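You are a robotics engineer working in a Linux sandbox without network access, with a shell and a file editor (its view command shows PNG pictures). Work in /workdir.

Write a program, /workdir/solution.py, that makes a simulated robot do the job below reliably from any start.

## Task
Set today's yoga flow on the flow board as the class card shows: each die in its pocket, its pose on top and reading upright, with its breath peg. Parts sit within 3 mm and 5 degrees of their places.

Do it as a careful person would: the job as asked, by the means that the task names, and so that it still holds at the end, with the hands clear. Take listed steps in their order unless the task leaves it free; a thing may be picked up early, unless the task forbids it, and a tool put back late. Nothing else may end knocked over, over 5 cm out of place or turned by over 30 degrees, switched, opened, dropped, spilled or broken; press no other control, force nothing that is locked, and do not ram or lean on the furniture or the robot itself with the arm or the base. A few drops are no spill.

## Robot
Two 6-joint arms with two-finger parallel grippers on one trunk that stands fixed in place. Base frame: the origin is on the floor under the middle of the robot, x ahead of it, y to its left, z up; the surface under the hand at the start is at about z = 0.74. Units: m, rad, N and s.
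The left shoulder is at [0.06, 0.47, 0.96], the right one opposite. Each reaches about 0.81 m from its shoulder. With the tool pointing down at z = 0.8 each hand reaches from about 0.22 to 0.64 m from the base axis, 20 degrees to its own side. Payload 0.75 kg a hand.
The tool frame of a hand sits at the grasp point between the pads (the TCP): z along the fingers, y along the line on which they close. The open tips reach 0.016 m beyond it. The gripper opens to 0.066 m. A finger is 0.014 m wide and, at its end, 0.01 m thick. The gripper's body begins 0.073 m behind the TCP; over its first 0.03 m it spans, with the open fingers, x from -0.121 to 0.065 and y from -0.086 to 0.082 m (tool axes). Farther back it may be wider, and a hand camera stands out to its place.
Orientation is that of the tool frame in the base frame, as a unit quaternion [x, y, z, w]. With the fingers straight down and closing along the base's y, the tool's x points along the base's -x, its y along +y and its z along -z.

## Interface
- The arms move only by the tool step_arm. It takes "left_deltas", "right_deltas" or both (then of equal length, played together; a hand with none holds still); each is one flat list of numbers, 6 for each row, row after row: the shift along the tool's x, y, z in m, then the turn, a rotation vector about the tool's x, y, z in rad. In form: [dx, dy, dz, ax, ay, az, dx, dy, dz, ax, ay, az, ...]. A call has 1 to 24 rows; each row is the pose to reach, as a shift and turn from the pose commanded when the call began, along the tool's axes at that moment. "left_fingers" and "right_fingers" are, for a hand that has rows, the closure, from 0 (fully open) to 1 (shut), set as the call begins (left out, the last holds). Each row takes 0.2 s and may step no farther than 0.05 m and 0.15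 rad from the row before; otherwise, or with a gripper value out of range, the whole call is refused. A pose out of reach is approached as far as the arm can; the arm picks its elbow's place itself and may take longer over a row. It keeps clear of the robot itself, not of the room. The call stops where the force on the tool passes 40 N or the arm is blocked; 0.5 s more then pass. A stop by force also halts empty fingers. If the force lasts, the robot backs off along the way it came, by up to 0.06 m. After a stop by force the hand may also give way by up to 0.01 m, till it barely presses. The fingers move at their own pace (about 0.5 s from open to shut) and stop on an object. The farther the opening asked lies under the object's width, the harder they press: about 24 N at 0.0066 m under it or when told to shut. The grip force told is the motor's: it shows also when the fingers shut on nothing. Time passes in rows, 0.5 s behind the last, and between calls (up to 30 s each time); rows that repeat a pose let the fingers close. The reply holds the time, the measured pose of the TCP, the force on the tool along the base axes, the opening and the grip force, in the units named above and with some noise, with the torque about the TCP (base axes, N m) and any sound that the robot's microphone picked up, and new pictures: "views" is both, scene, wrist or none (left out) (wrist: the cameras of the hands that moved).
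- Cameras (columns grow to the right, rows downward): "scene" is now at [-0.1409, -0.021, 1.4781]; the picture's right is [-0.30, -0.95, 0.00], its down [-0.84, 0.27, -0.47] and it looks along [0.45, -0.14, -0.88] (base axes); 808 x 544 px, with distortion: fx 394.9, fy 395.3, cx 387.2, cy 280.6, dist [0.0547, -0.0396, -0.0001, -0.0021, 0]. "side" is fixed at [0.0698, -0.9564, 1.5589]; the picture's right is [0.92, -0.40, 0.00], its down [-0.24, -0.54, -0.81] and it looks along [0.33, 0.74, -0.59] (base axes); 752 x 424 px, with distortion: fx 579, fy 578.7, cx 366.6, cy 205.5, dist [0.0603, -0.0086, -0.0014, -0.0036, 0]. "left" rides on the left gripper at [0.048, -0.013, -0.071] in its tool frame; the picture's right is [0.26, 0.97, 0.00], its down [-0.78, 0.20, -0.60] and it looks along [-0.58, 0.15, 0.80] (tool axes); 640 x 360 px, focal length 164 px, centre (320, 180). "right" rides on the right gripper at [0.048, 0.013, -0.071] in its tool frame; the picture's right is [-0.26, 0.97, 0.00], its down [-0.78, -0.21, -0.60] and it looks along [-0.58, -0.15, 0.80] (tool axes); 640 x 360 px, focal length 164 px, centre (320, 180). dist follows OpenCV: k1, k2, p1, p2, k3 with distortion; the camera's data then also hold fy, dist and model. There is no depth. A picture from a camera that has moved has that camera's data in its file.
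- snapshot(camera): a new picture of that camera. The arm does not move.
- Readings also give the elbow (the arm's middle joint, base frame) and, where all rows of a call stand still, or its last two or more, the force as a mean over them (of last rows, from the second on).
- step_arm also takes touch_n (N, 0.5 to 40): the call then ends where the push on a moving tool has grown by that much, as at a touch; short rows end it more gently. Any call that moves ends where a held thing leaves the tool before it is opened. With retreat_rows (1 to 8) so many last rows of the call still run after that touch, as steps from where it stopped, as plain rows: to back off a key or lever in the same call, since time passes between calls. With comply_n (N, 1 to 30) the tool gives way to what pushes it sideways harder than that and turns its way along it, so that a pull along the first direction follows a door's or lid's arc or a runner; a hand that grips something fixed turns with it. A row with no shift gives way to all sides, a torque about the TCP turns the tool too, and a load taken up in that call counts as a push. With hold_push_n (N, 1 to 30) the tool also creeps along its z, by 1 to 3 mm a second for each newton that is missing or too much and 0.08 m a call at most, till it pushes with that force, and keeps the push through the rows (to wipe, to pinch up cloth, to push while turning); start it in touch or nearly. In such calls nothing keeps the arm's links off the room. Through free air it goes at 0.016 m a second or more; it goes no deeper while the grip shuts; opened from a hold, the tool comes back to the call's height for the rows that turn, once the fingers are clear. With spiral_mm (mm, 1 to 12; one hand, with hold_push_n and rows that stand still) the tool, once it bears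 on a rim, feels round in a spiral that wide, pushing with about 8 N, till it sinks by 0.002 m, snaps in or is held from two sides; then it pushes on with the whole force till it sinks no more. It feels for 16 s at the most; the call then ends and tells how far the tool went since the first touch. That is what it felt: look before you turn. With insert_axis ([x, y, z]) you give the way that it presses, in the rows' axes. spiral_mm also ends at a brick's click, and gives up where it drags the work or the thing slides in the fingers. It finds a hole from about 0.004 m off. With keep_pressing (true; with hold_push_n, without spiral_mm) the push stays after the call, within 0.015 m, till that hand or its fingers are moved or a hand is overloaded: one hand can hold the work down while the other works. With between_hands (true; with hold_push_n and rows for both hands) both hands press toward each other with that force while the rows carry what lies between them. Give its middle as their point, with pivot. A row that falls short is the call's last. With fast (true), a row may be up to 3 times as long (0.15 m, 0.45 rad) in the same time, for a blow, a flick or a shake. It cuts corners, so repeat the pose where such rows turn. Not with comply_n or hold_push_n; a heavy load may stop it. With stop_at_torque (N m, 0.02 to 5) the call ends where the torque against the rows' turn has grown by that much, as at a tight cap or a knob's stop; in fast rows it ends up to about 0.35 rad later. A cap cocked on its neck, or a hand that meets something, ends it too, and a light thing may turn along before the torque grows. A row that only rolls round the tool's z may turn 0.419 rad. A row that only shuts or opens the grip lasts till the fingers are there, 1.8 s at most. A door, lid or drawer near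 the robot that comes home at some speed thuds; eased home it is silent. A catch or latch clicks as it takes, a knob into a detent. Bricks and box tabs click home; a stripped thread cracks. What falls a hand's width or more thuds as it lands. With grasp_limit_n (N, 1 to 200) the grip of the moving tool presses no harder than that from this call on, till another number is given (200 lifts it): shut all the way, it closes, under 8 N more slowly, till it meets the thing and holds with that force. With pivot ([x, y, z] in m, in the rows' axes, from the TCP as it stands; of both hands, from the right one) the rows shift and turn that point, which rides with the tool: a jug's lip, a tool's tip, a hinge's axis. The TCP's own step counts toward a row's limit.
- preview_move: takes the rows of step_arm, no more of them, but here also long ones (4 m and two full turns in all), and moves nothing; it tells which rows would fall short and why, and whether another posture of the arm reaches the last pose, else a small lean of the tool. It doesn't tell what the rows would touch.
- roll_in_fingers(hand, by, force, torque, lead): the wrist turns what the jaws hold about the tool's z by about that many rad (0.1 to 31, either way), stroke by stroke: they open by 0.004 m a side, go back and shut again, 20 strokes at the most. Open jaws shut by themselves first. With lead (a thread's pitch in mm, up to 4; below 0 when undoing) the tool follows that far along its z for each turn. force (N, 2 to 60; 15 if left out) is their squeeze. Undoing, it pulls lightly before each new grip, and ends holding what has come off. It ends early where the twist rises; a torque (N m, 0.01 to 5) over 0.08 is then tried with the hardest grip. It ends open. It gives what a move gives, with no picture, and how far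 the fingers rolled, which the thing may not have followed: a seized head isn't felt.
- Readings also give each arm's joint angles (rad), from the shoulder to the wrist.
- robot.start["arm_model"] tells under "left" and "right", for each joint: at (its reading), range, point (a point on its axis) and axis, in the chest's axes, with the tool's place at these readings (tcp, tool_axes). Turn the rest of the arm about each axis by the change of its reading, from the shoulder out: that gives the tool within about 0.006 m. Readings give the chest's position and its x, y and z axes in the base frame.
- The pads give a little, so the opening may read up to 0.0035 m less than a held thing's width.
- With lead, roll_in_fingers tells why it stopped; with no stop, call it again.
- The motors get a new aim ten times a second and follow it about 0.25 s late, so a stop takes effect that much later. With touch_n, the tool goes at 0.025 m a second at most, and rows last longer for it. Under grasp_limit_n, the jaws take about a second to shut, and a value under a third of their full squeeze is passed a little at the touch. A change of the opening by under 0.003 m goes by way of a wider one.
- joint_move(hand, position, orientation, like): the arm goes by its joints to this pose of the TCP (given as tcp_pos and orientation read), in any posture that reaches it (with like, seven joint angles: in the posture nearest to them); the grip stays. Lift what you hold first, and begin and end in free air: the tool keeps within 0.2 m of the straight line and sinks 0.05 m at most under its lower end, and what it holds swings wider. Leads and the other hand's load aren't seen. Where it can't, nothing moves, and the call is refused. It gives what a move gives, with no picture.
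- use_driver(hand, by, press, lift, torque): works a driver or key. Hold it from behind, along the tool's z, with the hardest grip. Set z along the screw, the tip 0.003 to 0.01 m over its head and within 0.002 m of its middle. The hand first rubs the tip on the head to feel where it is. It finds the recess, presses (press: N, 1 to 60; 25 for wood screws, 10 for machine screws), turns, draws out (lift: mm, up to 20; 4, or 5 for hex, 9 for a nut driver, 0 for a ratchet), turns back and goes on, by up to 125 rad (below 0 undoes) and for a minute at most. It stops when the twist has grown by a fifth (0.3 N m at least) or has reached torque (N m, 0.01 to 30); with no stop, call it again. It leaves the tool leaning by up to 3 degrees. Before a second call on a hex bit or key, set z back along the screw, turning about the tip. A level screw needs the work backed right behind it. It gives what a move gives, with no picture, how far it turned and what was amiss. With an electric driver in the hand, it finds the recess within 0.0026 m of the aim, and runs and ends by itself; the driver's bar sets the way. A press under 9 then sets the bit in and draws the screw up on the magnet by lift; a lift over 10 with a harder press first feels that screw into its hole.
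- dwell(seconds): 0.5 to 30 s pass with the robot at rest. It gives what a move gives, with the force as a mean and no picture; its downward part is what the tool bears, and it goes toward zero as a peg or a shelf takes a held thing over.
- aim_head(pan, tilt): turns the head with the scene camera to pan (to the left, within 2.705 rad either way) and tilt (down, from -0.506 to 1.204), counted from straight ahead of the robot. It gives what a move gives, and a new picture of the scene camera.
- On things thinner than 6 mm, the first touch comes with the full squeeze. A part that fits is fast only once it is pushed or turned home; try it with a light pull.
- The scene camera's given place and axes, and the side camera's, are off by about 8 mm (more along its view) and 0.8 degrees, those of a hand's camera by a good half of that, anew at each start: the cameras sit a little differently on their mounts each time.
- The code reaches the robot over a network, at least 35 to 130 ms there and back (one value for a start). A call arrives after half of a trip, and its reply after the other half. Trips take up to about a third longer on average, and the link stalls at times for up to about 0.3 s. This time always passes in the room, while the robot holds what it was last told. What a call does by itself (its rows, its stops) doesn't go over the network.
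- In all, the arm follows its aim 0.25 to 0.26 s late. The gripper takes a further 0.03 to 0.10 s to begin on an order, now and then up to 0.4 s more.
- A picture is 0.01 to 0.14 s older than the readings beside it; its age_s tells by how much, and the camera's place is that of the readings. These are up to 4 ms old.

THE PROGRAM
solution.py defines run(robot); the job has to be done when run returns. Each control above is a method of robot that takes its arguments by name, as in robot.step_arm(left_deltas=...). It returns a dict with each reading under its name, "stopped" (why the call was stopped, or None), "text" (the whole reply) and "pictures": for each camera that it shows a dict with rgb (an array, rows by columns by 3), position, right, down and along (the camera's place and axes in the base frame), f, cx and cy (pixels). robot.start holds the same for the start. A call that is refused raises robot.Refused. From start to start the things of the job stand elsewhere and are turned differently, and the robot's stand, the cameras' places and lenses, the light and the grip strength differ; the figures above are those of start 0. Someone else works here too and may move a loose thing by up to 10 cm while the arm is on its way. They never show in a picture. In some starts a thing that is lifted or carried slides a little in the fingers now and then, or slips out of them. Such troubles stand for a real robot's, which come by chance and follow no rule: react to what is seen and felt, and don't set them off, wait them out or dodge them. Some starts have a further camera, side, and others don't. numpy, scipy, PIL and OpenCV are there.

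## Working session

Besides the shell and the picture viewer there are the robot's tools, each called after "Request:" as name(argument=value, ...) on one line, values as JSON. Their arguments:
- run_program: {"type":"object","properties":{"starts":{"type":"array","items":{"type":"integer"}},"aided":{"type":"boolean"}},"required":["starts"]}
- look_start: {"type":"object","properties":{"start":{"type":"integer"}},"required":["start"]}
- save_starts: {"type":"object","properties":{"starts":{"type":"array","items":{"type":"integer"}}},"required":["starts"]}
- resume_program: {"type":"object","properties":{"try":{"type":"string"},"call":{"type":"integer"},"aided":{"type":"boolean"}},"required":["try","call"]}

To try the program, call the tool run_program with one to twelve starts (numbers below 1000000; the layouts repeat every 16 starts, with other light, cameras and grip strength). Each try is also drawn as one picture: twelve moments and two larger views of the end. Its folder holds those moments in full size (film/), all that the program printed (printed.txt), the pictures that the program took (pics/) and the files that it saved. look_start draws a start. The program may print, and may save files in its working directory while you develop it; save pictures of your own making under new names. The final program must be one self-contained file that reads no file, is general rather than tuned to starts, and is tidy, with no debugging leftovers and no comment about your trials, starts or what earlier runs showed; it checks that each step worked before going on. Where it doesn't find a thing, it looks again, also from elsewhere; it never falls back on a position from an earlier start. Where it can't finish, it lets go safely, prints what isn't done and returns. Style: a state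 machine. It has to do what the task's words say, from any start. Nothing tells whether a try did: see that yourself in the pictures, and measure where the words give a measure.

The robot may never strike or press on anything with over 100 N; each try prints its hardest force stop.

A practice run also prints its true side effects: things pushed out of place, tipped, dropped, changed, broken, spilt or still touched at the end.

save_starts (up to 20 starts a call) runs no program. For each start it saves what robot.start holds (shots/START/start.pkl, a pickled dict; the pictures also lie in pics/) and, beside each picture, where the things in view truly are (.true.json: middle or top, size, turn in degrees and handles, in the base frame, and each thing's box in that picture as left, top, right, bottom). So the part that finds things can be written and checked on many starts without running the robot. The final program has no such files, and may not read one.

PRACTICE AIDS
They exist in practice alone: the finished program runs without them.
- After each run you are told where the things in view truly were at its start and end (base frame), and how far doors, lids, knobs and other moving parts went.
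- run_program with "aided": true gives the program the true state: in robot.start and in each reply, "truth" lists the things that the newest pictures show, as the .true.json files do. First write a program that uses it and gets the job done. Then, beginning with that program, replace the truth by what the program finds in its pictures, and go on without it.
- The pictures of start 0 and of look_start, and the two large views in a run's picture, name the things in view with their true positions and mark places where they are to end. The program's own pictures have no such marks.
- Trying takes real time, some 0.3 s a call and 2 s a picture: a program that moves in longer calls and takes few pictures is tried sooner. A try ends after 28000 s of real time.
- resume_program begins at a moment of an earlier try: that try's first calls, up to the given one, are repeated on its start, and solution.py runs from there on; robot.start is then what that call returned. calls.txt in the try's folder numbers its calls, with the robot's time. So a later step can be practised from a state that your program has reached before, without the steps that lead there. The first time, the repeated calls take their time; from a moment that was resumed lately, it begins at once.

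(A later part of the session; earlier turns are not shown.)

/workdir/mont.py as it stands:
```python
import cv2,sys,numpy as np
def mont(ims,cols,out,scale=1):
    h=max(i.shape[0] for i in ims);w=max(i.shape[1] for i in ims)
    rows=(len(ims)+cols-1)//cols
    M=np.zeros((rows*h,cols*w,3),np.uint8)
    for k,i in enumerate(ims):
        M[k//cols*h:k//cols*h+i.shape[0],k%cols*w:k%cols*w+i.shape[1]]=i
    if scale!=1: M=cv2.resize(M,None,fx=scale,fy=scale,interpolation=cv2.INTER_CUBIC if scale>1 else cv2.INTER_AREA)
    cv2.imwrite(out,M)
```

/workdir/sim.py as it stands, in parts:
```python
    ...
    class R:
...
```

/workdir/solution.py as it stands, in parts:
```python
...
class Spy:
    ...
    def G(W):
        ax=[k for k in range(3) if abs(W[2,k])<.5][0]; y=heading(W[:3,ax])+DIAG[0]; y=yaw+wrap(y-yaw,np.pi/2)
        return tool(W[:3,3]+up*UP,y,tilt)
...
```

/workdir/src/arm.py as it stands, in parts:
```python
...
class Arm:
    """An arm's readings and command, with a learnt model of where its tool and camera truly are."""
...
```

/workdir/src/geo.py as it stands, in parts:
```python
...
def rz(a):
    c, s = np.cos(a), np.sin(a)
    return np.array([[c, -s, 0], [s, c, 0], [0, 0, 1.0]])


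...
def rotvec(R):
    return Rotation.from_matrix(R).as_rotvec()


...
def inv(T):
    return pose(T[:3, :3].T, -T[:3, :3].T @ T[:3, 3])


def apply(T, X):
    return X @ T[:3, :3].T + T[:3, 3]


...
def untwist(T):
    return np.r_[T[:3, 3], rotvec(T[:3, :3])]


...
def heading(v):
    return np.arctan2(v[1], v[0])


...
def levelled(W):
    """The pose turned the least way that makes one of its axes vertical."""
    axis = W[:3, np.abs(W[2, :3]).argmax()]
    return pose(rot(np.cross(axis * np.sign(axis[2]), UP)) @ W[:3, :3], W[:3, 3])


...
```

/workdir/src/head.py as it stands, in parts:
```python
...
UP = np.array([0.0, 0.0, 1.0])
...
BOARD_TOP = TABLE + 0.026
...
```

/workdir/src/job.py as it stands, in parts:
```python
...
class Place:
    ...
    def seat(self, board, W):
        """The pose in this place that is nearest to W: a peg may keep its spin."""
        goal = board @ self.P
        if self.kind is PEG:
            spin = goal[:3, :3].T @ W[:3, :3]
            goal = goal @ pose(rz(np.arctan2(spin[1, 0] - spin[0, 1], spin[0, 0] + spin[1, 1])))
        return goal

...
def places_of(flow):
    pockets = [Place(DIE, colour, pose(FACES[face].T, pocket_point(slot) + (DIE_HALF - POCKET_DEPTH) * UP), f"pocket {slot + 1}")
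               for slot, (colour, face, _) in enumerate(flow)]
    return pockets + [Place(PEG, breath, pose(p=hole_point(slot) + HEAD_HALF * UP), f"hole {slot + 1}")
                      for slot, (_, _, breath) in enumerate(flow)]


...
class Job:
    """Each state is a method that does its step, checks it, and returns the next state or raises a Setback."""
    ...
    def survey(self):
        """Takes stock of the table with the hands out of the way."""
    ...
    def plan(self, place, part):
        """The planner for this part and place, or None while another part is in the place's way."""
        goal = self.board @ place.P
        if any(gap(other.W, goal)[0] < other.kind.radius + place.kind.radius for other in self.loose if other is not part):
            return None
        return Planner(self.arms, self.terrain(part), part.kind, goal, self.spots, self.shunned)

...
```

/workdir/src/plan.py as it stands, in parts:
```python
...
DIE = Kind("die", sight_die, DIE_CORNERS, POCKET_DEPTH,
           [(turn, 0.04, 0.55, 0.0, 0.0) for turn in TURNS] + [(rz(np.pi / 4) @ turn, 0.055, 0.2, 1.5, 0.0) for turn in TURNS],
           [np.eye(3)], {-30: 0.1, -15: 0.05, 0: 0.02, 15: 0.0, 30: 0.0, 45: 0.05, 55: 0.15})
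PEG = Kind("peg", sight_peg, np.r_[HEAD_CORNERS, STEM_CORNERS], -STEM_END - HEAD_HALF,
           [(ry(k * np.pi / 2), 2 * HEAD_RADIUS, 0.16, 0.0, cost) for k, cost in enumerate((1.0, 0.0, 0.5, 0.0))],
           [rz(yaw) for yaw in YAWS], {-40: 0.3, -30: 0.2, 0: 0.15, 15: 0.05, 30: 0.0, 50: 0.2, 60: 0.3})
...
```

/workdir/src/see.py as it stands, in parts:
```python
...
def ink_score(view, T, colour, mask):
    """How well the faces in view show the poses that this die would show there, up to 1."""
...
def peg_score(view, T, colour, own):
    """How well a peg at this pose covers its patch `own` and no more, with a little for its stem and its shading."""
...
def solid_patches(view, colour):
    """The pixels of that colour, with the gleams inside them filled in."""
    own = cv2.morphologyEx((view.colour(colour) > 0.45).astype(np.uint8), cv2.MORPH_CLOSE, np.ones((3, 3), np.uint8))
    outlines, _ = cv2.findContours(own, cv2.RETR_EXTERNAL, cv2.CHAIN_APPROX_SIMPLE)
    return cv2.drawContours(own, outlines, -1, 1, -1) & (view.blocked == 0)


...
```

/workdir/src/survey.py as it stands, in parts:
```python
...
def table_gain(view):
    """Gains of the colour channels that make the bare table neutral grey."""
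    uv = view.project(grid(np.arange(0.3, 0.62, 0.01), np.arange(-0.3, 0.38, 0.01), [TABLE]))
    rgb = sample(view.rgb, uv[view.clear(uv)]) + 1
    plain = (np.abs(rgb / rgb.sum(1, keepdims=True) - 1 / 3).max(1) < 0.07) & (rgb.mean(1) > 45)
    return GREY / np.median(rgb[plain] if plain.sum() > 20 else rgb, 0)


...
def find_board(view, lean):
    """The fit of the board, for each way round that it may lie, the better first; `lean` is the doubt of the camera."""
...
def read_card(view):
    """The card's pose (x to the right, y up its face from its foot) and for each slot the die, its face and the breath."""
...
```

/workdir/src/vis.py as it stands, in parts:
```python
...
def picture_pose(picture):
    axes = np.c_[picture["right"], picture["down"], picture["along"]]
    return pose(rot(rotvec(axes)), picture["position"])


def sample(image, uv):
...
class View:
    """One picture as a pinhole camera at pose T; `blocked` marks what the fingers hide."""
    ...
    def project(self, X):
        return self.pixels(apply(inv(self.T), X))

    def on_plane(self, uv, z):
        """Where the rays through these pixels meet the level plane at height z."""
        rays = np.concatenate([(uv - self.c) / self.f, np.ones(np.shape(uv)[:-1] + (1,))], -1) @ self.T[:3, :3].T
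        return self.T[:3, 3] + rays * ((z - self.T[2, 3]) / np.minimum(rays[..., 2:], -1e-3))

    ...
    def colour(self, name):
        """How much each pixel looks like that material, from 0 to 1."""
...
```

```bash
cd /workdir && cat > exp/trace.py <<'E'


# ======== development trace
import pickle, time, traceback
np.set_printoptions(precision=1,suppress=True,linewidth=200,sign=' ')
LOG=[]; NOTE=[]
def say(*a): NOTE.append(' '.join(str(x) for x in a))
class Spy:
    def __init__(s,r): s.r=r; s.start=r.start; s.Refused=r.Refused; s.t=0; s.n=0; s.things=[]; s.log('start',{},r.start)
    def log(s,n,k,r):
        s.t=r.get('t',s.t); s.things=r.get('truth') or s.things; r=dict(r)
        r['pictures']={c:{x:y for x,y in p.items() if x!='rgb'} for c,p in (r.get('pictures') or {}).items()}; LOG.append((s.n,n,k,r))
    def __getattr__(s,n):
        def f(**k):
            try: r=getattr(s.r,n)(**k)
            except s.Refused as e: LOG.append((s.n,n,k,str(e))); raise
            s.n+=1; s.log(n,k,r)
            if r.get('stopped'): say('    STOP',s.n,r['stopped'])
            m=[l for l in r.get('text','').split('\n') if 'sound' in l or 'heard' in l]
            if m: say('    SOUND',s.n,m)
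            return r
        return f
def mm(v): return np.array2string(np.asarray(v)*1e3)
def dg(R): return np.array2string(np.degrees(rotvec(R[:3,:3])))
def desc(a,G):
    z=G[:3,2]; y=G[:3,1]; yaw=heading(np.cross(y,UP)); tilt=np.degrees(np.arctan2(z@rz(yaw)[:,0],-z[2]))
    return '%s(%d,%d)@%s'%(a.hand[0].upper(),np.degrees(yaw),round(tilt),(G[:3,3]*1e3).round().astype(int))
def wrapped(name,after):
    f=getattr(Job,name)
    def g(self,*a,**k):
        before=None if self.part is None else self.part.W.copy()
        try: r=f(self,*a,**k)
        except (Setback,self.robot.Refused) as e: say('  !!',name,'#%d'%self.robot.n,e); raise
        after(self,r,before,*a); return r
    setattr(Job,name,g)
def st(name,extra=lambda j:''):
    wrapped(name,lambda j,r,b:say('%s #%d t=%.0f ->%s %s'%(name,j.robot.n,j.robot.t,r.name,extra(j))))
st('read'); st('recover'); st('finish'); st('search'); st('set_down'); st('insert'); st('check',lambda j:j.place.filled)
st('survey',lambda j:'%s board %s %.1f spots %d'%(' '.join(p.colour[:3]+('_' if p.kind is PEG and abs(p.W[2,2])<.5 else '') for p in j.loose),mm(j.board[:2,3]),np.degrees(heading(j.board[:3,0])),len(j.spots)))
st('choose',lambda j:'' if j.part is None else '=========== %s %s at %s'%(j.place.name,j.part.colour,mm(j.part.W[:3,3])))
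st('approach',lambda j:desc(j.arm,j.G)+' hold %d'%j.hold)
st('grasp',lambda j:'w %.1f'%(j.arm.width*1e3)); st('carry',lambda j:desc(j.arm,j.G))
wrapped('locate',lambda j,r,b,v:say('    locate #%d'%j.robot.n,mm(j.part.W[:3,3]-b[:3,3]),dg(j.part.W@inv(b)) if j.part.kind is DIE else j.part.W[:3,2]*10))
def _held(j,r,b):
    H=j.H; e=''
    if getattr(j,'_H',None) is not None and j._n==j.place.tries and j._p is j.part:
        D=j._H; e='d %s %s'%(mm(H[:3,3]-D[:3,3]),dg(H@inv(D)) if j.part.kind is DIE else np.degrees(np.cross(D[:3,2],H[:3,2])))
    j._H,j._n,j._p=H,j.place.tries,j.part; j._last='H %s %s %s'%(mm(H[:3,3]),e,SC[-1])
    if sys._getframe(2).f_code.co_name!='miss': say('    held #%d'%j.robot.n,j._last)
wrapped('sight_held',_held)
def _board(j,r,b,*a):
    B,f=r; S=j.place.seat(B,j.part.W); foot=(0,0,-j.part.kind.foot); off=j.part.W[:3,:3]@(j.part.W[:3,:3].T@S[:3,:3]@foot if j.part.kind is DIE and 0 else np.array(foot))+j.part.W[:3,3]-apply(S,np.array(foot))
    say('    board #%d %.2f/%d'%(j.robot.n,f.support,f.count),'loc',mm((B@j.place.P-j.board@j.place.P)[:3,3]),'off',mm(off),dg(j.part.W@inv(S)),'F',j.arm.reply[j.arm.hand+'_force'],j._last if sys._getframe(2).f_code.co_name=='miss' else SC[-1])
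wrapped('sight_board',_board)
import sys
SC=['']
for _k in (DIE,PEG):
    def _s(*a,_f=_k.sight):
        s,T=_f(*a); SC.append('s%.2f'%s); 
        if s<=.4: say('    poor sight %.2f'%s)
        return s,T
    _k.sight=_s
_learn=Arm.learn
def _l(a,B,f,pv):
    e=untwist(inv(a.T)@B@inv(f.T)@inv(a.mount)); say('    cal',a.hand,mm(e[:3]),np.degrees(e[3:]),'%.2f/%d'%(f.support,f.count)); _learn(a,B,f,pv)
Arm.learn=_l
def run(robot):
    spy=Spy(robot); t0=time.time()
    try: Job(spy).run()
    except Exception: say(traceback.format_exc()); print(traceback.format_exc()[-1500:])
    finally:
        print('calls',spy.n,'t',spy.t,'real %.0f cpu %.0f'%(time.time()-t0,time.process_time()))
        if hasattr(robot,'replay'): print('\n'.join(NOTE[-robot.replay:]))
        else: pickle.dump(LOG,open('log.pkl','wb')); open('trace.txt','w').write('\n'.join(NOTE)+'\n')
E
cat > mk.sh <<'E'
#!/bin/bash
# ./mk.sh -> final build; ./mk.sh dev -> with trace
S="src/head.py src/ink.py src/geo.py src/vis.py src/see.py src/survey.py src/arm.py src/plan.py src/job.py"
if [ "$1" = dev ]; then cat $S exp/trace.py $2 > solution.py; else cat $S > solution.py; fi
python3 -m py_compile solution.py
E
./mk.sh dev
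```

```text
(no output)
```

Request:
run_program(starts=[0], aided=true)

```text
start 0: the program crashed; ended at 2043 s after 876 calls; force stops 0; side effects: none; picture: runs/011_start0/film.png
truly, at the start (base frame, m): flow board middle [0.526, 0.035, 0.753], turned -88.0 degrees; green pose die middle [0.322, -0.107, 0.76], turned -56.0 degrees; purple pose die middle [0.3, -0.007, 0.76], turned 141.0 degrees; red pose die middle [0.372, 0.05, 0.76], turned -172.0 degrees; yellow pose die middle [0.315, 0.203, 0.76], turned 59.0 degrees; teal pose die middle [0.396, 0.185, 0.76], turned -21.0 degrees; black pose die middle [0.406, -0.091, 0.76], turned -14.0 degrees; blue breath peg middle [0.282, 0.084, 0.755], turned 177.0 degrees; orange breath peg middle [0.496, -0.279, 0.755], turned 26.0 degrees; orange breath peg middle [0.425, 0.133, 0.755], turned -14.0 degrees; blue breath peg middle [0.592, -0.233, 0.755], turned 12.0 degrees; blue breath peg middle [0.42, -0.028, 0.755], turned -143.0 degrees; orange breath peg middle [0.298, -0.295, 0.755], turned 177.0 degrees; peg holder middle [0.345, -0.2, 0.75], turned -90.0 degrees
truly, at the end (base frame, m): flow board middle [0.525, 0.035, 0.753], turned -88.0 degrees; green pose die middle [0.535, 0.205, 0.774], turned -88.0 degrees; purple pose die middle [0.537, 0.138, 0.774], turned -88.0 degrees; red pose die middle [0.54, 0.069, 0.774], turned -88.0 degrees; yellow pose die middle [0.542, 0.002, 0.774], turned -87.0 degrees; teal pose die middle [0.545, -0.067, 0.774], turned -88.0 degrees; black pose die middle [0.547, -0.134, 0.774], turned -89.0 degrees; blue breath peg middle [0.479, 0.203, 0.77], turned 141.0 degrees; orange breath peg middle [0.492, -0.136, 0.77],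 turned -103.0 degrees; orange breath peg middle [0.482, 0.135, 0.77], turned -38.0 degrees; blue breath peg middle [0.489, -0.068, 0.77], turned 26.0 degrees; blue breath peg middle [0.497, 0.224, 0.775], turned -36.0 degrees; orange breath peg middle [0.313, 0.116, 0.755], turned 121.0 degrees; white petal middle [0.38, 0.551, 0.784], turned -90.0 degrees; white petal middle [0.38, 0.495, 0.784], turned -90.0 degrees; white petal middle [0.38, 0.607, 0.784], turned -90.0 degrees
INSERT: the board does not show where it was
INSERT: the board does not show where it was
INSERT: the board does not show where it was
INSERT: the board does not show where it was
INSERT: the board does not show where it was
INSERT: the board does not show where it was
INSERT: the board does not show where it was
CARRY: the orange peg does not sit in the fingers as it should
INSERT: the board does not show where it was
INSERT: the board does not show where it was
INSERT: the board does not show where it was
APPROACH: the orange peg is not where it was
INSERT: the board does not show where it was
solution.py:277: RuntimeWarning: invalid value encountered in divide
  return np.clip((x - low) / (high - low), 0, 1)
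APPROACH: the blue peg is not where it was
Not done: pocket 6, hole 2, hole 3, hole 4
calls 876 t 2042.8 real 1850 cpu 546
Traceback (most recent call last):
  File "solution.py", line 1881, in run
    if hasattr(robot,'replay'): print('\n'.join(NOTE[-robot.replay:]))
                                                     ^^^^^^^^^^^^^
TypeError: bad operand type for unary -: 'function'
```

View /workdir/runs/011_start0/film.png

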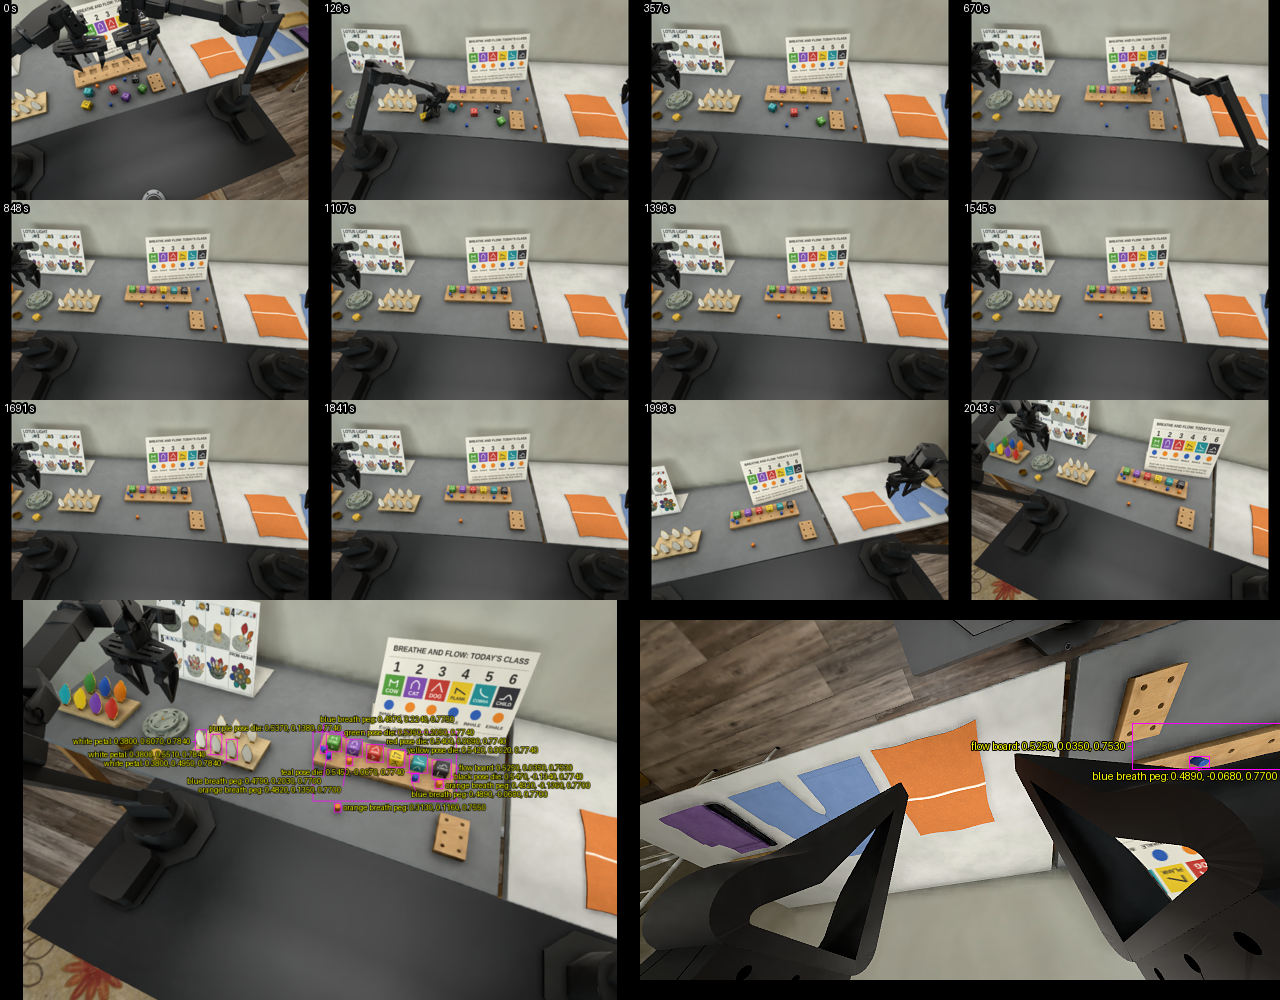

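```bash
cd /workdir; sed -i "s/if hasattr(robot,'replay')/if 'replay' in vars(robot)/" exp/trace.py; cat runs/011_start0/printed.txt | head -70; cat v/simA.txt v/simB.txt | grep -E "layout|undone|NO|r0.7|r2.5|D r|rinf"
```

```text
INSERT: the board does not show where it was
INSERT: the board does not show where it was
INSERT: the board does not show where it was
INSERT: the board does not show where it was
INSERT: the board does not show where it was
INSERT: the board does not show where it was
INSERT: the board does not show where it was
CARRY: the orange peg does not sit in the fingers as it should
INSERT: the board does not show where it was
INSERT: the board does not show where it was
INSERT: the board does not show where it was
APPROACH: the orange peg is not where it was
INSERT: the board does not show where it was
solution.py:277: RuntimeWarning: invalid value encountered in divide
  return np.clip((x - low) / (high - low), 0, 1)
APPROACH: the blue peg is not where it was
Not done: pocket 6, hole 2, hole 3, hole 4
calls 876 t 2042.8 real 1850 cpu 546
Traceback (most recent call last):
  File "solution.py", line 1881, in run
    if hasattr(robot,'replay'): print('\n'.join(NOTE[-robot.replay:]))
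                                                     ^^^^^^^^^^^^^
TypeError: bad operand type for unary -: 'function'
layout 0 spots 9 parts 12
  undone [] grasps 18 104s
layout 1 spots 6 parts 12
  pocket 5  teal   | 4.13 L(87,55) r0.0 > L(-120,-35) r0.0 s0.03 [0] | 2.76 L(-120,45) r0.0 > L(6,45) r2.5 s0.06
  undone ['pocket 6'] grasps 15 78s
layout 3 spots 9 parts 12
  pocket 3  red    | 2.35 L(-89,-15) r0.0 > L(-149,55) r0.0 s0.09 [19] | 0.80 L(119,30) r0.0 > L(-2,30) r0.7 s0.02
  undone ['pocket 5'] grasps 14 65s
layout 4 spots 7 parts 12
  pocket 5  teal   | 1.42 L(100,45) r0.0 > L(-176,-45) r0.7 s0.32
  hole 3    orange | 0.70 L(-70,30) r0.0 > L(3,30) r0.7 s0.02
  hole 5    blue   | 2.16 R(89,30) r0.0 NOPUT
  hole 4    blue   | 2.29 R(52,30) r0.0 NOPUT
  undone ['pocket 1', 'hole 1', 'hole 2', 'hole 4', 'hole 5'] grasps 11 99s
layout 6 spots 7 parts 12
  pocket 1  green  | 2.11 R(0,45) r0.7 > R(44,-30) r0.0 s0.00 [14] | 0.04 L(-44,15) r0.0 > L(-86,15) r0.0 s0.03
  pocket 5  teal   | 2.30 L(-96,-15) r0.7 > L(-119,55) r0.0 s0.11 [19] | 0.05 L(-30,15) r0.0 > L(-86,15) r0.0 s0.01
  hole 3    orange | 2.04 R(61,15) r0.2 NOPUT
  undone ['hole 3'] grasps 16 69s
layout 7 spots 9 parts 12
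  undone [] grasps 16 101s
layout 9 spots 5 parts 12
  pocket 5  teal   | 2.14 L(-66,-30) r0.0 > L(-5,60) r0.7 s0.17
  undone ['pocket 6', 'hole 1'] grasps 12 65s
layout 14 spots 9 parts 12
  pocket 4  yellow | 2.01 L(-84,0) r0.0 > L(29,0) r0.0 s0.02 [0] | 0.94 R(120,45) r0.0 > R(0,45) r0.7 s0.06
  undone ['hole 6'] grasps 16 105s
layout 2 spots 9 parts 12
  pocket 4  yellow | 2.81 L(-67,15) r0.0 > L(-45,15) r0.0 s0.00 [0] | 1.79 L(0,45)D r0.0 > L(-42,45) r0.0 s0.12
  pocket 6  black  | 3.19 R(90,15) r0.0 > R(29,15) r0.0 s0.01 [0] | 2.18 R(120,45) r0.0 > R(14,-30) r0.0 s0.01 [14] | 0.78 R(105,30) r0.0 > R(2,30) r0.7 s0.02
  pocket 3  red    | 4.10 R(113,45) r0.0 > R(89,-30) r0.0 s0.01 [14] | 2.73 L(0,45) r0.0 > L(2,45) r2.5 s0.06
  undone [] grasps 18 101s
layout 5 spots 9 parts 12
  hole 5    blue   | 0.76 L(-116,30) r0.0 > L(8,30) r0.7 s0.05
  hole 3    orange | 0.78 R(147,30) r0.0 > R(8,30) r0.7 s0.01
  undone ['hole 4'] grasps 17 95s
layout 8 spots 9 parts 12
  pocket 5  teal   | 4.48 L(48,30) r0.0 > L(60,-30) r0.0 s0.03 [28] | 2.73 L(59,46) r0.0 > L(-4,45) r2.5 s0.05
  undone [] grasps 16 65s
layout 10 spots 9 parts 12
  pocket 3  red    | 2.62 L(-59,-15) r0.2 > L(60,55) r0.0 s0.14 [19] | 0.80 L(149,30) r0.0 > L(-3,30) r0.7 s0.02
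  undone ['pocket 5'] grasps 15 85s
layout 11 spots 9 parts 12
  pocket 5  teal   | 4.15 L(53,55) r0.0 > L(-90,-35) r0.0 s0.03 [0] | 2.76 L(-90,45) r0.0 > L(-4,45) r2.5 s0.05
  undone [] grasps 17 61s
layout 12 spots 8 parts 12
  pocket 5  teal   | 4.31 L(-117,-15) r0.0 > L(-120,55) r0.0 s0.09 [19] | 2.76 L(59,45) r0.0 > L(3,45) r2.5 s0.05
  hole 5    blue   | 2.09 R(69,30) r0.0 NOPUT
  undone ['pocket 6', 'hole 5'] grasps 15 115s
layout 13 spots 5 parts 12
  hole 5    blue   | 2.69 R(26,50) r0.0 NOPUT
  undone ['pocket 5', 'pocket 6', 'hole 5'] grasps 12 59s
layout 15 spots 6 parts 12
  pocket 3  red    | 2.33 L(-73,-15) r0.0 > L(74,55) r0.0 s0.09 [19] | 0.80 L(165,30) r0.0 > L(-1,30) r0.7 s0.02
  pocket 6  black  | 4.48 L(13,-15) r0.0 > L(75,55) r0.0 s0.09 [19] | 2.89 L(-105,15) r0.0 > L(-15,15) r0.0 s0.01 [0] | 1.84 R(119,45)D r0.0 > R(43,45) r0.0 s0.17
  hole 3    orange | 2.16 R(123,30) r0.0 NOPUT
  undone ['pocket 5', 'hole 3'] grasps 15 86s
```

```bash
cd /workdir && python3 - <<'E'
import glob,cv2,os
from mont import mont
f=sorted(glob.glob('runs/011_start0/pics/*.png'))
print(len(f)); print(' '.join(os.path.basename(x)[:5] for x in f))
E
```

```text
285
000_l 000_r 000_s 000_s 004_s 005_s 009_l 011_l 014_l 016_l 020_l 025_l 029_l 031_l 034_l 039_l 044_s 047_l 051_l 054_l 058_l 062_l 067_l 071_l 073_l 075_l 079_l 082_l 085_l 089_l 092_l 095_l 099_l 102_l 105_l 109_l 112_l 115_l 118_l 123_l 128_s 132_r 134_r 137_r 139_r 141_r 145_r 149_r 151_r 153_r 156_r 159_r 164_r 168_s 172_r 176_r 178_r 180_r 182_r 187_r 191_s 194_r 195_r 200_s 203_r 204_r 209_s 213_r 214_r 218_s 221_r 222_r 227_s 230_r 235_r 238_r 242_r 248_l 252_l 255_l 257_l 259_l 264_l 268_s 271_r 275_r 278_r 282_r 288_l 292_l 295_l 297_l 299_l 302_l 306_l 309_s 312_r 313_r 317_s 319_l 323_l 325_l 329_l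 336_r 340_r 342_r 344_r 346_r 349_r 353_r 356_r 360_r 364_s 367_r 368_r 372_s 375_r 376_r 380_s 383_r 384_r 388_s 391_r 392_r 396_s 399_r 400_r 404_s 407_r 411_r 413_r 415_r 417_r 422_r 426_s 428_r 432_r 434_r 436_r 438_r 448_s 451_r 455_r 457_r 459_r 461_r 465_r 470_s 473_l 477_l 479_l 481_l 483_l 486_l 489_l 493_l 498_s 501_l 505_l 507_l 509_l 511_l 515_l 519_s 522_r 526_r 528_r 530_r 532_r 536_r 540_s 543_l 544_l 548_s 551_l 555_l 557_l 559_l 561_l 564_l 568_l 572_s 575_l 576_l 580_s 583_r 587_r 590_r 592_r 594_r 603_s 606_r 610_r 612_r 614_r 616_r 625_s 628_l 629_l 633_s 636_r 640_r 642_r 644_r 646_r 655_s 658_l 659_l 663_s 666_r 670_r 672_r 674_r 676_r 685_s 688_l 689_l 693_s 696_r 700_r 702_r 704_r 706_r 715_s 718_l 719_l 723_s 726_r 730_r 732_r 734_r 736_r 745_s 748_l 749_l 753_s 756_r 760_r 762_r 771_s 774_l 775_l 779_s 782_r 786_r 788_r 790_r 792_r 801_s 804_l 805_l 809_s 812_r 816_r 818_r 820_r 822_r 831_s 834_l 835_l 839_s 842_r 846_r 848_r 850_r 852_r 855_r 864_s 867_l 873_s 876_r 880_r 882_r 884_r 886_r 895_s 898_l 899_l 903_s 904_s 906_l 911_s 912_s 913_s 915_l
```

```bash
cd /workdir && cat > pics.py <<'E'
import sys,glob,cv2
from mont import mont
run=glob.glob('runs/'+sys.argv[1])[0]; ims=[]
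for n in sys.argv[4:]:
    f=glob.glob(f'{run}/pics/{int(n):03d}_*.png')[0]; im=cv2.imread(f)
    if im.shape[1]!=640: im=cv2.resize(im[100:370,130:610],(640,360),interpolation=cv2.INTER_CUBIC)
    cv2.putText(im,n,(5,20),0,.7,(0,255,255),2); ims.append(im)
mont(ims,int(sys.argv[2]),'v/a.png',float(sys.argv[3]))
E
python3 pics.py 011_start0 3 1 187 195 191 413 417 422 432 436 438 590 592 594; sed -n 180,200p runs/011_start0/calls.txt | tr '\n' ';'
```

```text
180 356.3 s joint_move;181 357.3 s aim_head;182 374.6 s step_arm;183 376.3 s step_arm;184 376.4 s snapshot;185 376.6 s snapshot;186 382.4 s step_arm;187 384.1 s step_arm;188 384.9 s joint_move;189 385.9 s aim_head;190 403.7 s step_arm;191 405.4 s step_arm;192 405.6 s snapshot;193 405.8 s snapshot;194 411.5 s step_arm;195 413.2 s step_arm;196 414.0 s joint_move;197 415.1 s aim_head;198 432.2 s step_arm;199 434.2 s step_arm;200 434.3 s snapshot;
```

View /workdir/v/a.png

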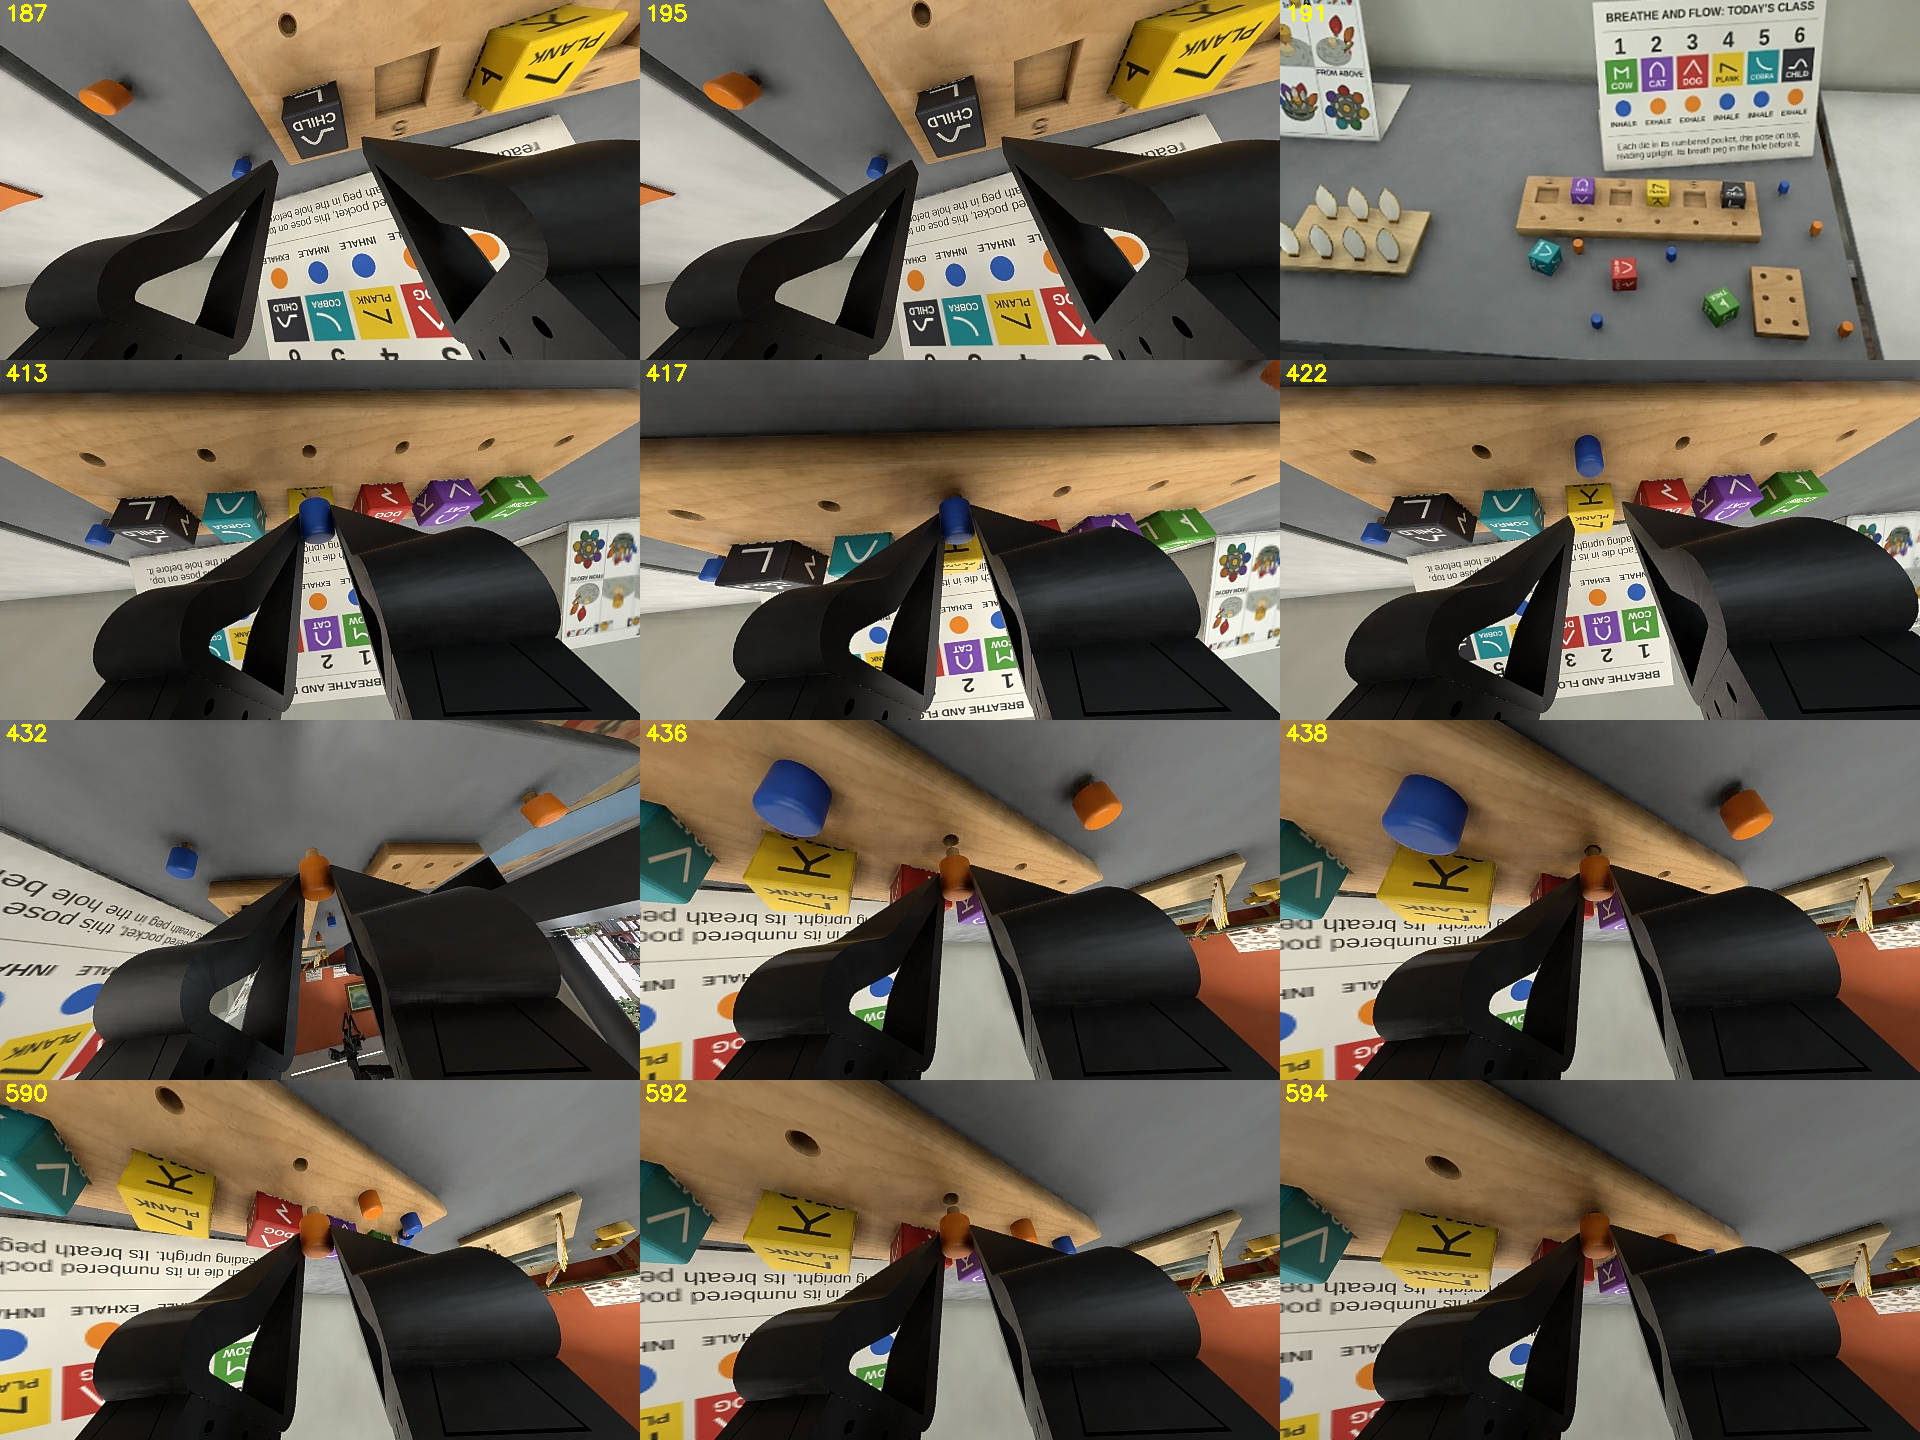

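```bash
cd /workdir && cat > t33.py <<'E'
from dev import *
def load(f):
    p=json.load(open(f[:-4]+'.json')); p['rgb']=cv2.imread(f)[...,::-1]; return p
fs=sorted(glob.glob('runs/011_start0/pics/*_scene.png'))
p=load(fs[1]); print({k:v for k,v in p.items() if k!='rgb'})
v=View(p,picture_pose(p)); g=table_gain(v); v=View(p,picture_pose(p),g)
fits=find_board(v,.012); B=levelled(v.T@fits[0].T); B[:3,3]=v.on_plane(v.project(B[:3,3]),BOARD_TOP); T=B@inv(fits[0].T); v.T=T
pl=places_of(read_card(v)[1])
for f in fs[2:34]:
    v=View(load(f),T,g); out=f[-13:-10]
    for q in pl:
        W=B@q.P; m=sample(v.colour(q.colour),v.project(apply(B,q.P[:3,3]+q.kind.mark)))
        out+=' %s %.1f'%(q.colour[:2],m.max())+('/%.2f'%ink_score(v,inv(T)@W,q.colour,v.blocked) if q.kind is DIE else '/%.2f'%peg_score(v,inv(T)@W,q.colour,solid_patches(v,q.colour)))
    print(out)
E
python3 t33.py
```

```text
{'position': [-0.1254, 0.0082, 1.4919], 'right': [0.1005, -0.9949, 0.0], 'down': [-0.7794, -0.0787, -0.6215], 'along': [0.6184, 0.0624, -0.7834], 'f': 394.9, 'cx': 387.2, 'cy': 280.6, 'fy': 395.3, 'dist': [0.0547, -0.0396, -0.0001, -0.0021, 0], 'model': 'radial', 'age_s': 0.029}
005 gr 0.0/0.01 pu 0.0/0.01 re 0.0/0.04 ye 0.0/0.01 te 0.0/0.01 bl 0.0/0.04 bl 0.0/0.00 or 0.0/0.00 or 0.0/0.00 bl 0.0/0.00 bl 0.0/0.00 or 0.0/0.00
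044 gr 0.0/0.01 pu 1.0/0.77 re 0.0/0.05 ye 0.0/0.00 te 0.0/0.01 bl 0.0/0.03 bl 0.0/0.00 or 0.0/0.00 or 0.0/0.00 bl 0.0/0.00 bl 0.0/0.00 or 0.0/0.00
128 gr 0.0/0.01 pu 1.0/0.76 re 0.0/0.04 ye 1.0/0.81 te 0.0/0.01 bl 0.0/0.04 bl 0.0/0.00 or 0.0/0.00 or 0.0/0.00 bl 0.0/0.00 bl 0.0/0.00 or 0.0/0.00
168 gr 0.0/0.01 pu 1.0/0.77 re 0.0/0.05 ye 1.0/0.81 te 0.0/0.02 bl 0.3/0.70 bl 0.0/0.00 or 0.0/0.00 or 0.0/0.00 bl 0.0/0.00 bl 0.0/0.00 or 0.0/0.00
191 gr 0.0/0.01 pu 1.0/0.78 re 0.0/0.05 ye 1.0/0.79 te 0.0/0.02 bl 0.3/0.71 bl 0.0/0.00 or 0.0/0.00 or 0.0/0.00 bl 0.0/0.00 bl 0.0/0.00 or 0.0/0.00
200 gr 0.0/0.01 pu 1.0/0.78 re 0.0/0.05 ye 1.0/0.79 te 0.0/0.02 bl 0.3/0.71 bl 0.0/0.00 or 0.0/0.00 or 0.0/0.00 bl 0.0/0.00 bl 0.0/0.00 or 0.0/0.00
209 gr 0.0/0.01 pu 1.0/0.78 re 0.0/0.05 ye 1.0/0.79 te 0.0/0.02 bl 0.3/0.71 bl 0.0/0.00 or 0.0/0.00 or 0.0/0.00 bl 0.0/0.00 bl 0.0/0.00 or 0.0/0.00
218 gr 0.0/0.00 pu 1.0/0.78 re 0.0/0.05 ye 1.0/0.79 te 0.0/0.03 bl 0.3/0.71 bl 0.0/0.00 or 0.0/0.00 or 0.0/0.00 bl 0.0/0.00 bl 0.0/0.00 or 0.0/0.00
227 gr 0.0/0.01 pu 1.0/0.78 re 0.0/0.05 ye 1.0/0.79 te 0.0/0.02 bl 0.3/0.71 bl 0.0/0.00 or 0.0/0.00 or 0.0/0.00 bl 0.0/0.00 bl 0.0/0.00 or 0.0/0.00
268 gr 0.0/0.01 pu 1.0/0.79 re 1.0/0.81 ye 1.0/0.79 te 0.0/0.02 bl 0.3/0.71 bl 0.0/0.00 or 0.0/0.00 or 0.0/0.00 bl 0.0/0.00 bl 0.0/0.00 or 0.0/0.00
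309 gr 1.0/0.76 pu 1.0/0.80 re 1.0/0.81 ye 1.0/0.79 te 0.0/0.02 bl 0.3/0.71 bl 0.0/0.00 or 0.0/0.00 or 0.0/0.00 bl 0.0/0.00 bl 0.0/0.00 or 0.0/0.00
317 gr 1.0/0.76 pu 1.0/0.79 re 1.0/0.81 ye 1.0/0.79 te 0.0/0.02 bl 0.3/0.71 bl 0.0/0.00 or 0.0/0.00 or 0.0/0.00 bl 0.0/0.00 bl 0.0/0.00 or 0.0/0.00
364 gr 1.0/0.76 pu 1.0/0.79 re 1.0/0.81 ye 1.0/0.79 te 1.0/0.73 bl 0.3/0.71 bl 0.0/0.00 or 0.0/0.00 or 0.0/0.00 bl 0.0/0.00 bl 0.0/0.00 or 0.0/0.00
372 gr 1.0/0.76 pu 1.0/0.79 re 1.0/0.81 ye 1.0/0.79 te 1.0/0.73 bl 0.3/0.71 bl 0.0/0.00 or 0.0/0.00 or 0.0/0.00 bl 0.0/0.00 bl 0.0/0.00 or 0.0/0.00
380 gr 1.0/0.76 pu 1.0/0.79 re 1.0/0.81 ye 1.0/0.79 te 1.0/0.73 bl 0.3/0.71 bl 0.0/0.00 or 0.0/0.00 or 0.0/0.00 bl 0.0/0.00 bl 0.0/0.00 or 0.0/0.00
388 gr 1.0/0.76 pu 1.0/0.79 re 1.0/0.81 ye 1.0/0.79 te 1.0/0.73 bl 0.3/0.71 bl 0.0/0.00 or 0.0/0.00 or 0.0/0.00 bl 0.0/0.00 bl 0.0/0.00 or 0.0/0.00
396 gr 1.0/0.76 pu 1.0/0.79 re 1.0/0.81 ye 1.0/0.79 te 1.0/0.73 bl 0.3/0.71 bl 0.0/0.00 or 0.0/0.00 or 0.0/0.00 bl 0.0/0.00 bl 0.0/0.00 or 0.0/0.00
404 gr 1.0/0.76 pu 1.0/0.79 re 1.0/0.81 ye 1.0/0.79 te 1.0/0.73 bl 0.3/0.71 bl 0.0/0.00 or 0.0/0.00 or 0.0/0.00 bl 0.0/0.00 bl 0.0/0.00 or 0.0/0.00
426 gr 1.0/0.75 pu 1.0/0.79 re 1.0/0.81 ye 1.0/0.76 te 1.0/0.74 bl 0.4/0.71 bl 0.0/0.00 or 0.0/0.00 or 0.0/0.00 bl 1.0/0.56 bl 0.0/0.00 or 0.0/0.00
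448 gr 1.0/0.76 pu 1.0/0.79 re 1.0/0.81 ye 1.0/0.76 te 1.0/0.73 bl 0.3/0.71 bl 0.0/0.00 or 0.0/0.00 or 0.0/0.00 bl 1.0/0.58 bl 0.0/0.00 or 0.0/0.00
470 gr 1.0/0.75 pu 1.0/0.79 re 1.0/0.81 ye 1.0/0.76 te 1.0/0.71 bl 0.3/0.71 bl 0.0/0.00 or 0.0/0.00 or 0.0/0.00 bl 1.0/0.58 bl 1.0/0.57 or 0.0/0.00
498 gr 1.0/0.74 pu 1.0/0.79 re 1.0/0.81 ye 1.0/0.76 te 1.0/0.71 bl 0.3/0.71 bl 1.0/0.05 or 0.0/0.00 or 0.0/0.00 bl 1.0/0.56 bl 1.0/0.57 or 0.0/0.00
519 gr 1.0/0.74 pu 1.0/0.76 re 1.0/0.81 ye 1.0/0.77 te 1.0/0.71 bl 0.3/0.71 bl 1.0/0.05 or 1.0/0.95 or 0.0/0.00 bl 1.0/0.59 bl 1.0/0.56 or 0.0/0.00
540 gr 1.0/0.73 pu 1.0/0.76 re 1.0/0.81 ye 1.0/0.77 te 1.0/0.72 bl 0.3/0.69 bl 1.0/0.06 or 1.0/0.93 or 0.0/0.00 bl 1.0/0.58 bl 1.0/0.55 or 1.0/0.95
548 gr 1.0/0.74 pu 1.0/0.76 re 1.0/0.81 ye 1.0/0.76 te 1.0/0.71 bl 0.3/0.70 bl 1.0/0.05 or 1.0/0.95 or 0.0/0.00 bl 1.0/0.59 bl 1.0/0.58 or 1.0/0.92
572 gr 1.0/0.72 pu 1.0/0.75 re 1.0/0.81 ye 1.0/0.80 te 1.0/0.71 bl 0.2/0.71 bl 1.0/0.62 or 1.0/0.96 or 0.0/0.00 bl 0.0/0.00 bl 1.0/0.55 or 1.0/0.94
580 gr 1.0/0.72 pu 1.0/0.76 re 1.0/0.82 ye 1.0/0.80 te 1.0/0.71 bl 0.2/0.71 bl 1.0/0.62 or 1.0/0.96 or 0.0/0.00 bl 0.0/0.00 bl 1.0/0.54 or 1.0/0.94
603 gr 1.0/0.72 pu 1.0/0.75 re 1.0/0.81 ye 1.0/0.80 te 1.0/0.71 bl 0.3/0.71 bl 1.0/0.61 or 1.0/0.95 or 0.0/0.00 bl 0.0/0.00 bl 1.0/0.56 or 1.0/0.94
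625 gr 1.0/0.72 pu 1.0/0.76 re 1.0/0.81 ye 1.0/0.80 te 1.0/0.71 bl 0.3/0.70 bl 1.0/0.62 or 1.0/0.96 or 0.0/0.00 bl 0.0/0.00 bl 1.0/0.55 or 1.0/0.94
633 gr 1.0/0.72 pu 1.0/0.76 re 1.0/0.81 ye 1.0/0.80 te 1.0/0.71 bl 0.3/0.70 bl 1.0/0.62 or 1.0/0.96 or 0.0/0.00 bl 0.0/0.00 bl 1.0/0.55 or 1.0/0.94
655 gr 1.0/0.72 pu 1.0/0.76 re 1.0/0.81 ye 1.0/0.80 te 1.0/0.71 bl 0.3/0.71 bl 1.0/0.61 or 1.0/0.95 or 0.0/0.00 bl 0.0/0.00 bl 1.0/0.54 or 1.0/0.94
663 gr 1.0/0.72 pu 1.0/0.76 re 1.0/0.81 ye 1.0/0.80 te 1.0/0.71 bl 0.3/0.70 bl 1.0/0.62 or 1.0/0.95 or 0.0/0.00 bl 0.0/0.00 bl 1.0/0.55 or 1.0/0.94
```

```bash
cd /workdir && python3 pics.py 011_start0 3 1 477 479 481 483 486 489 493 544 561
```

```text
(no output)
```

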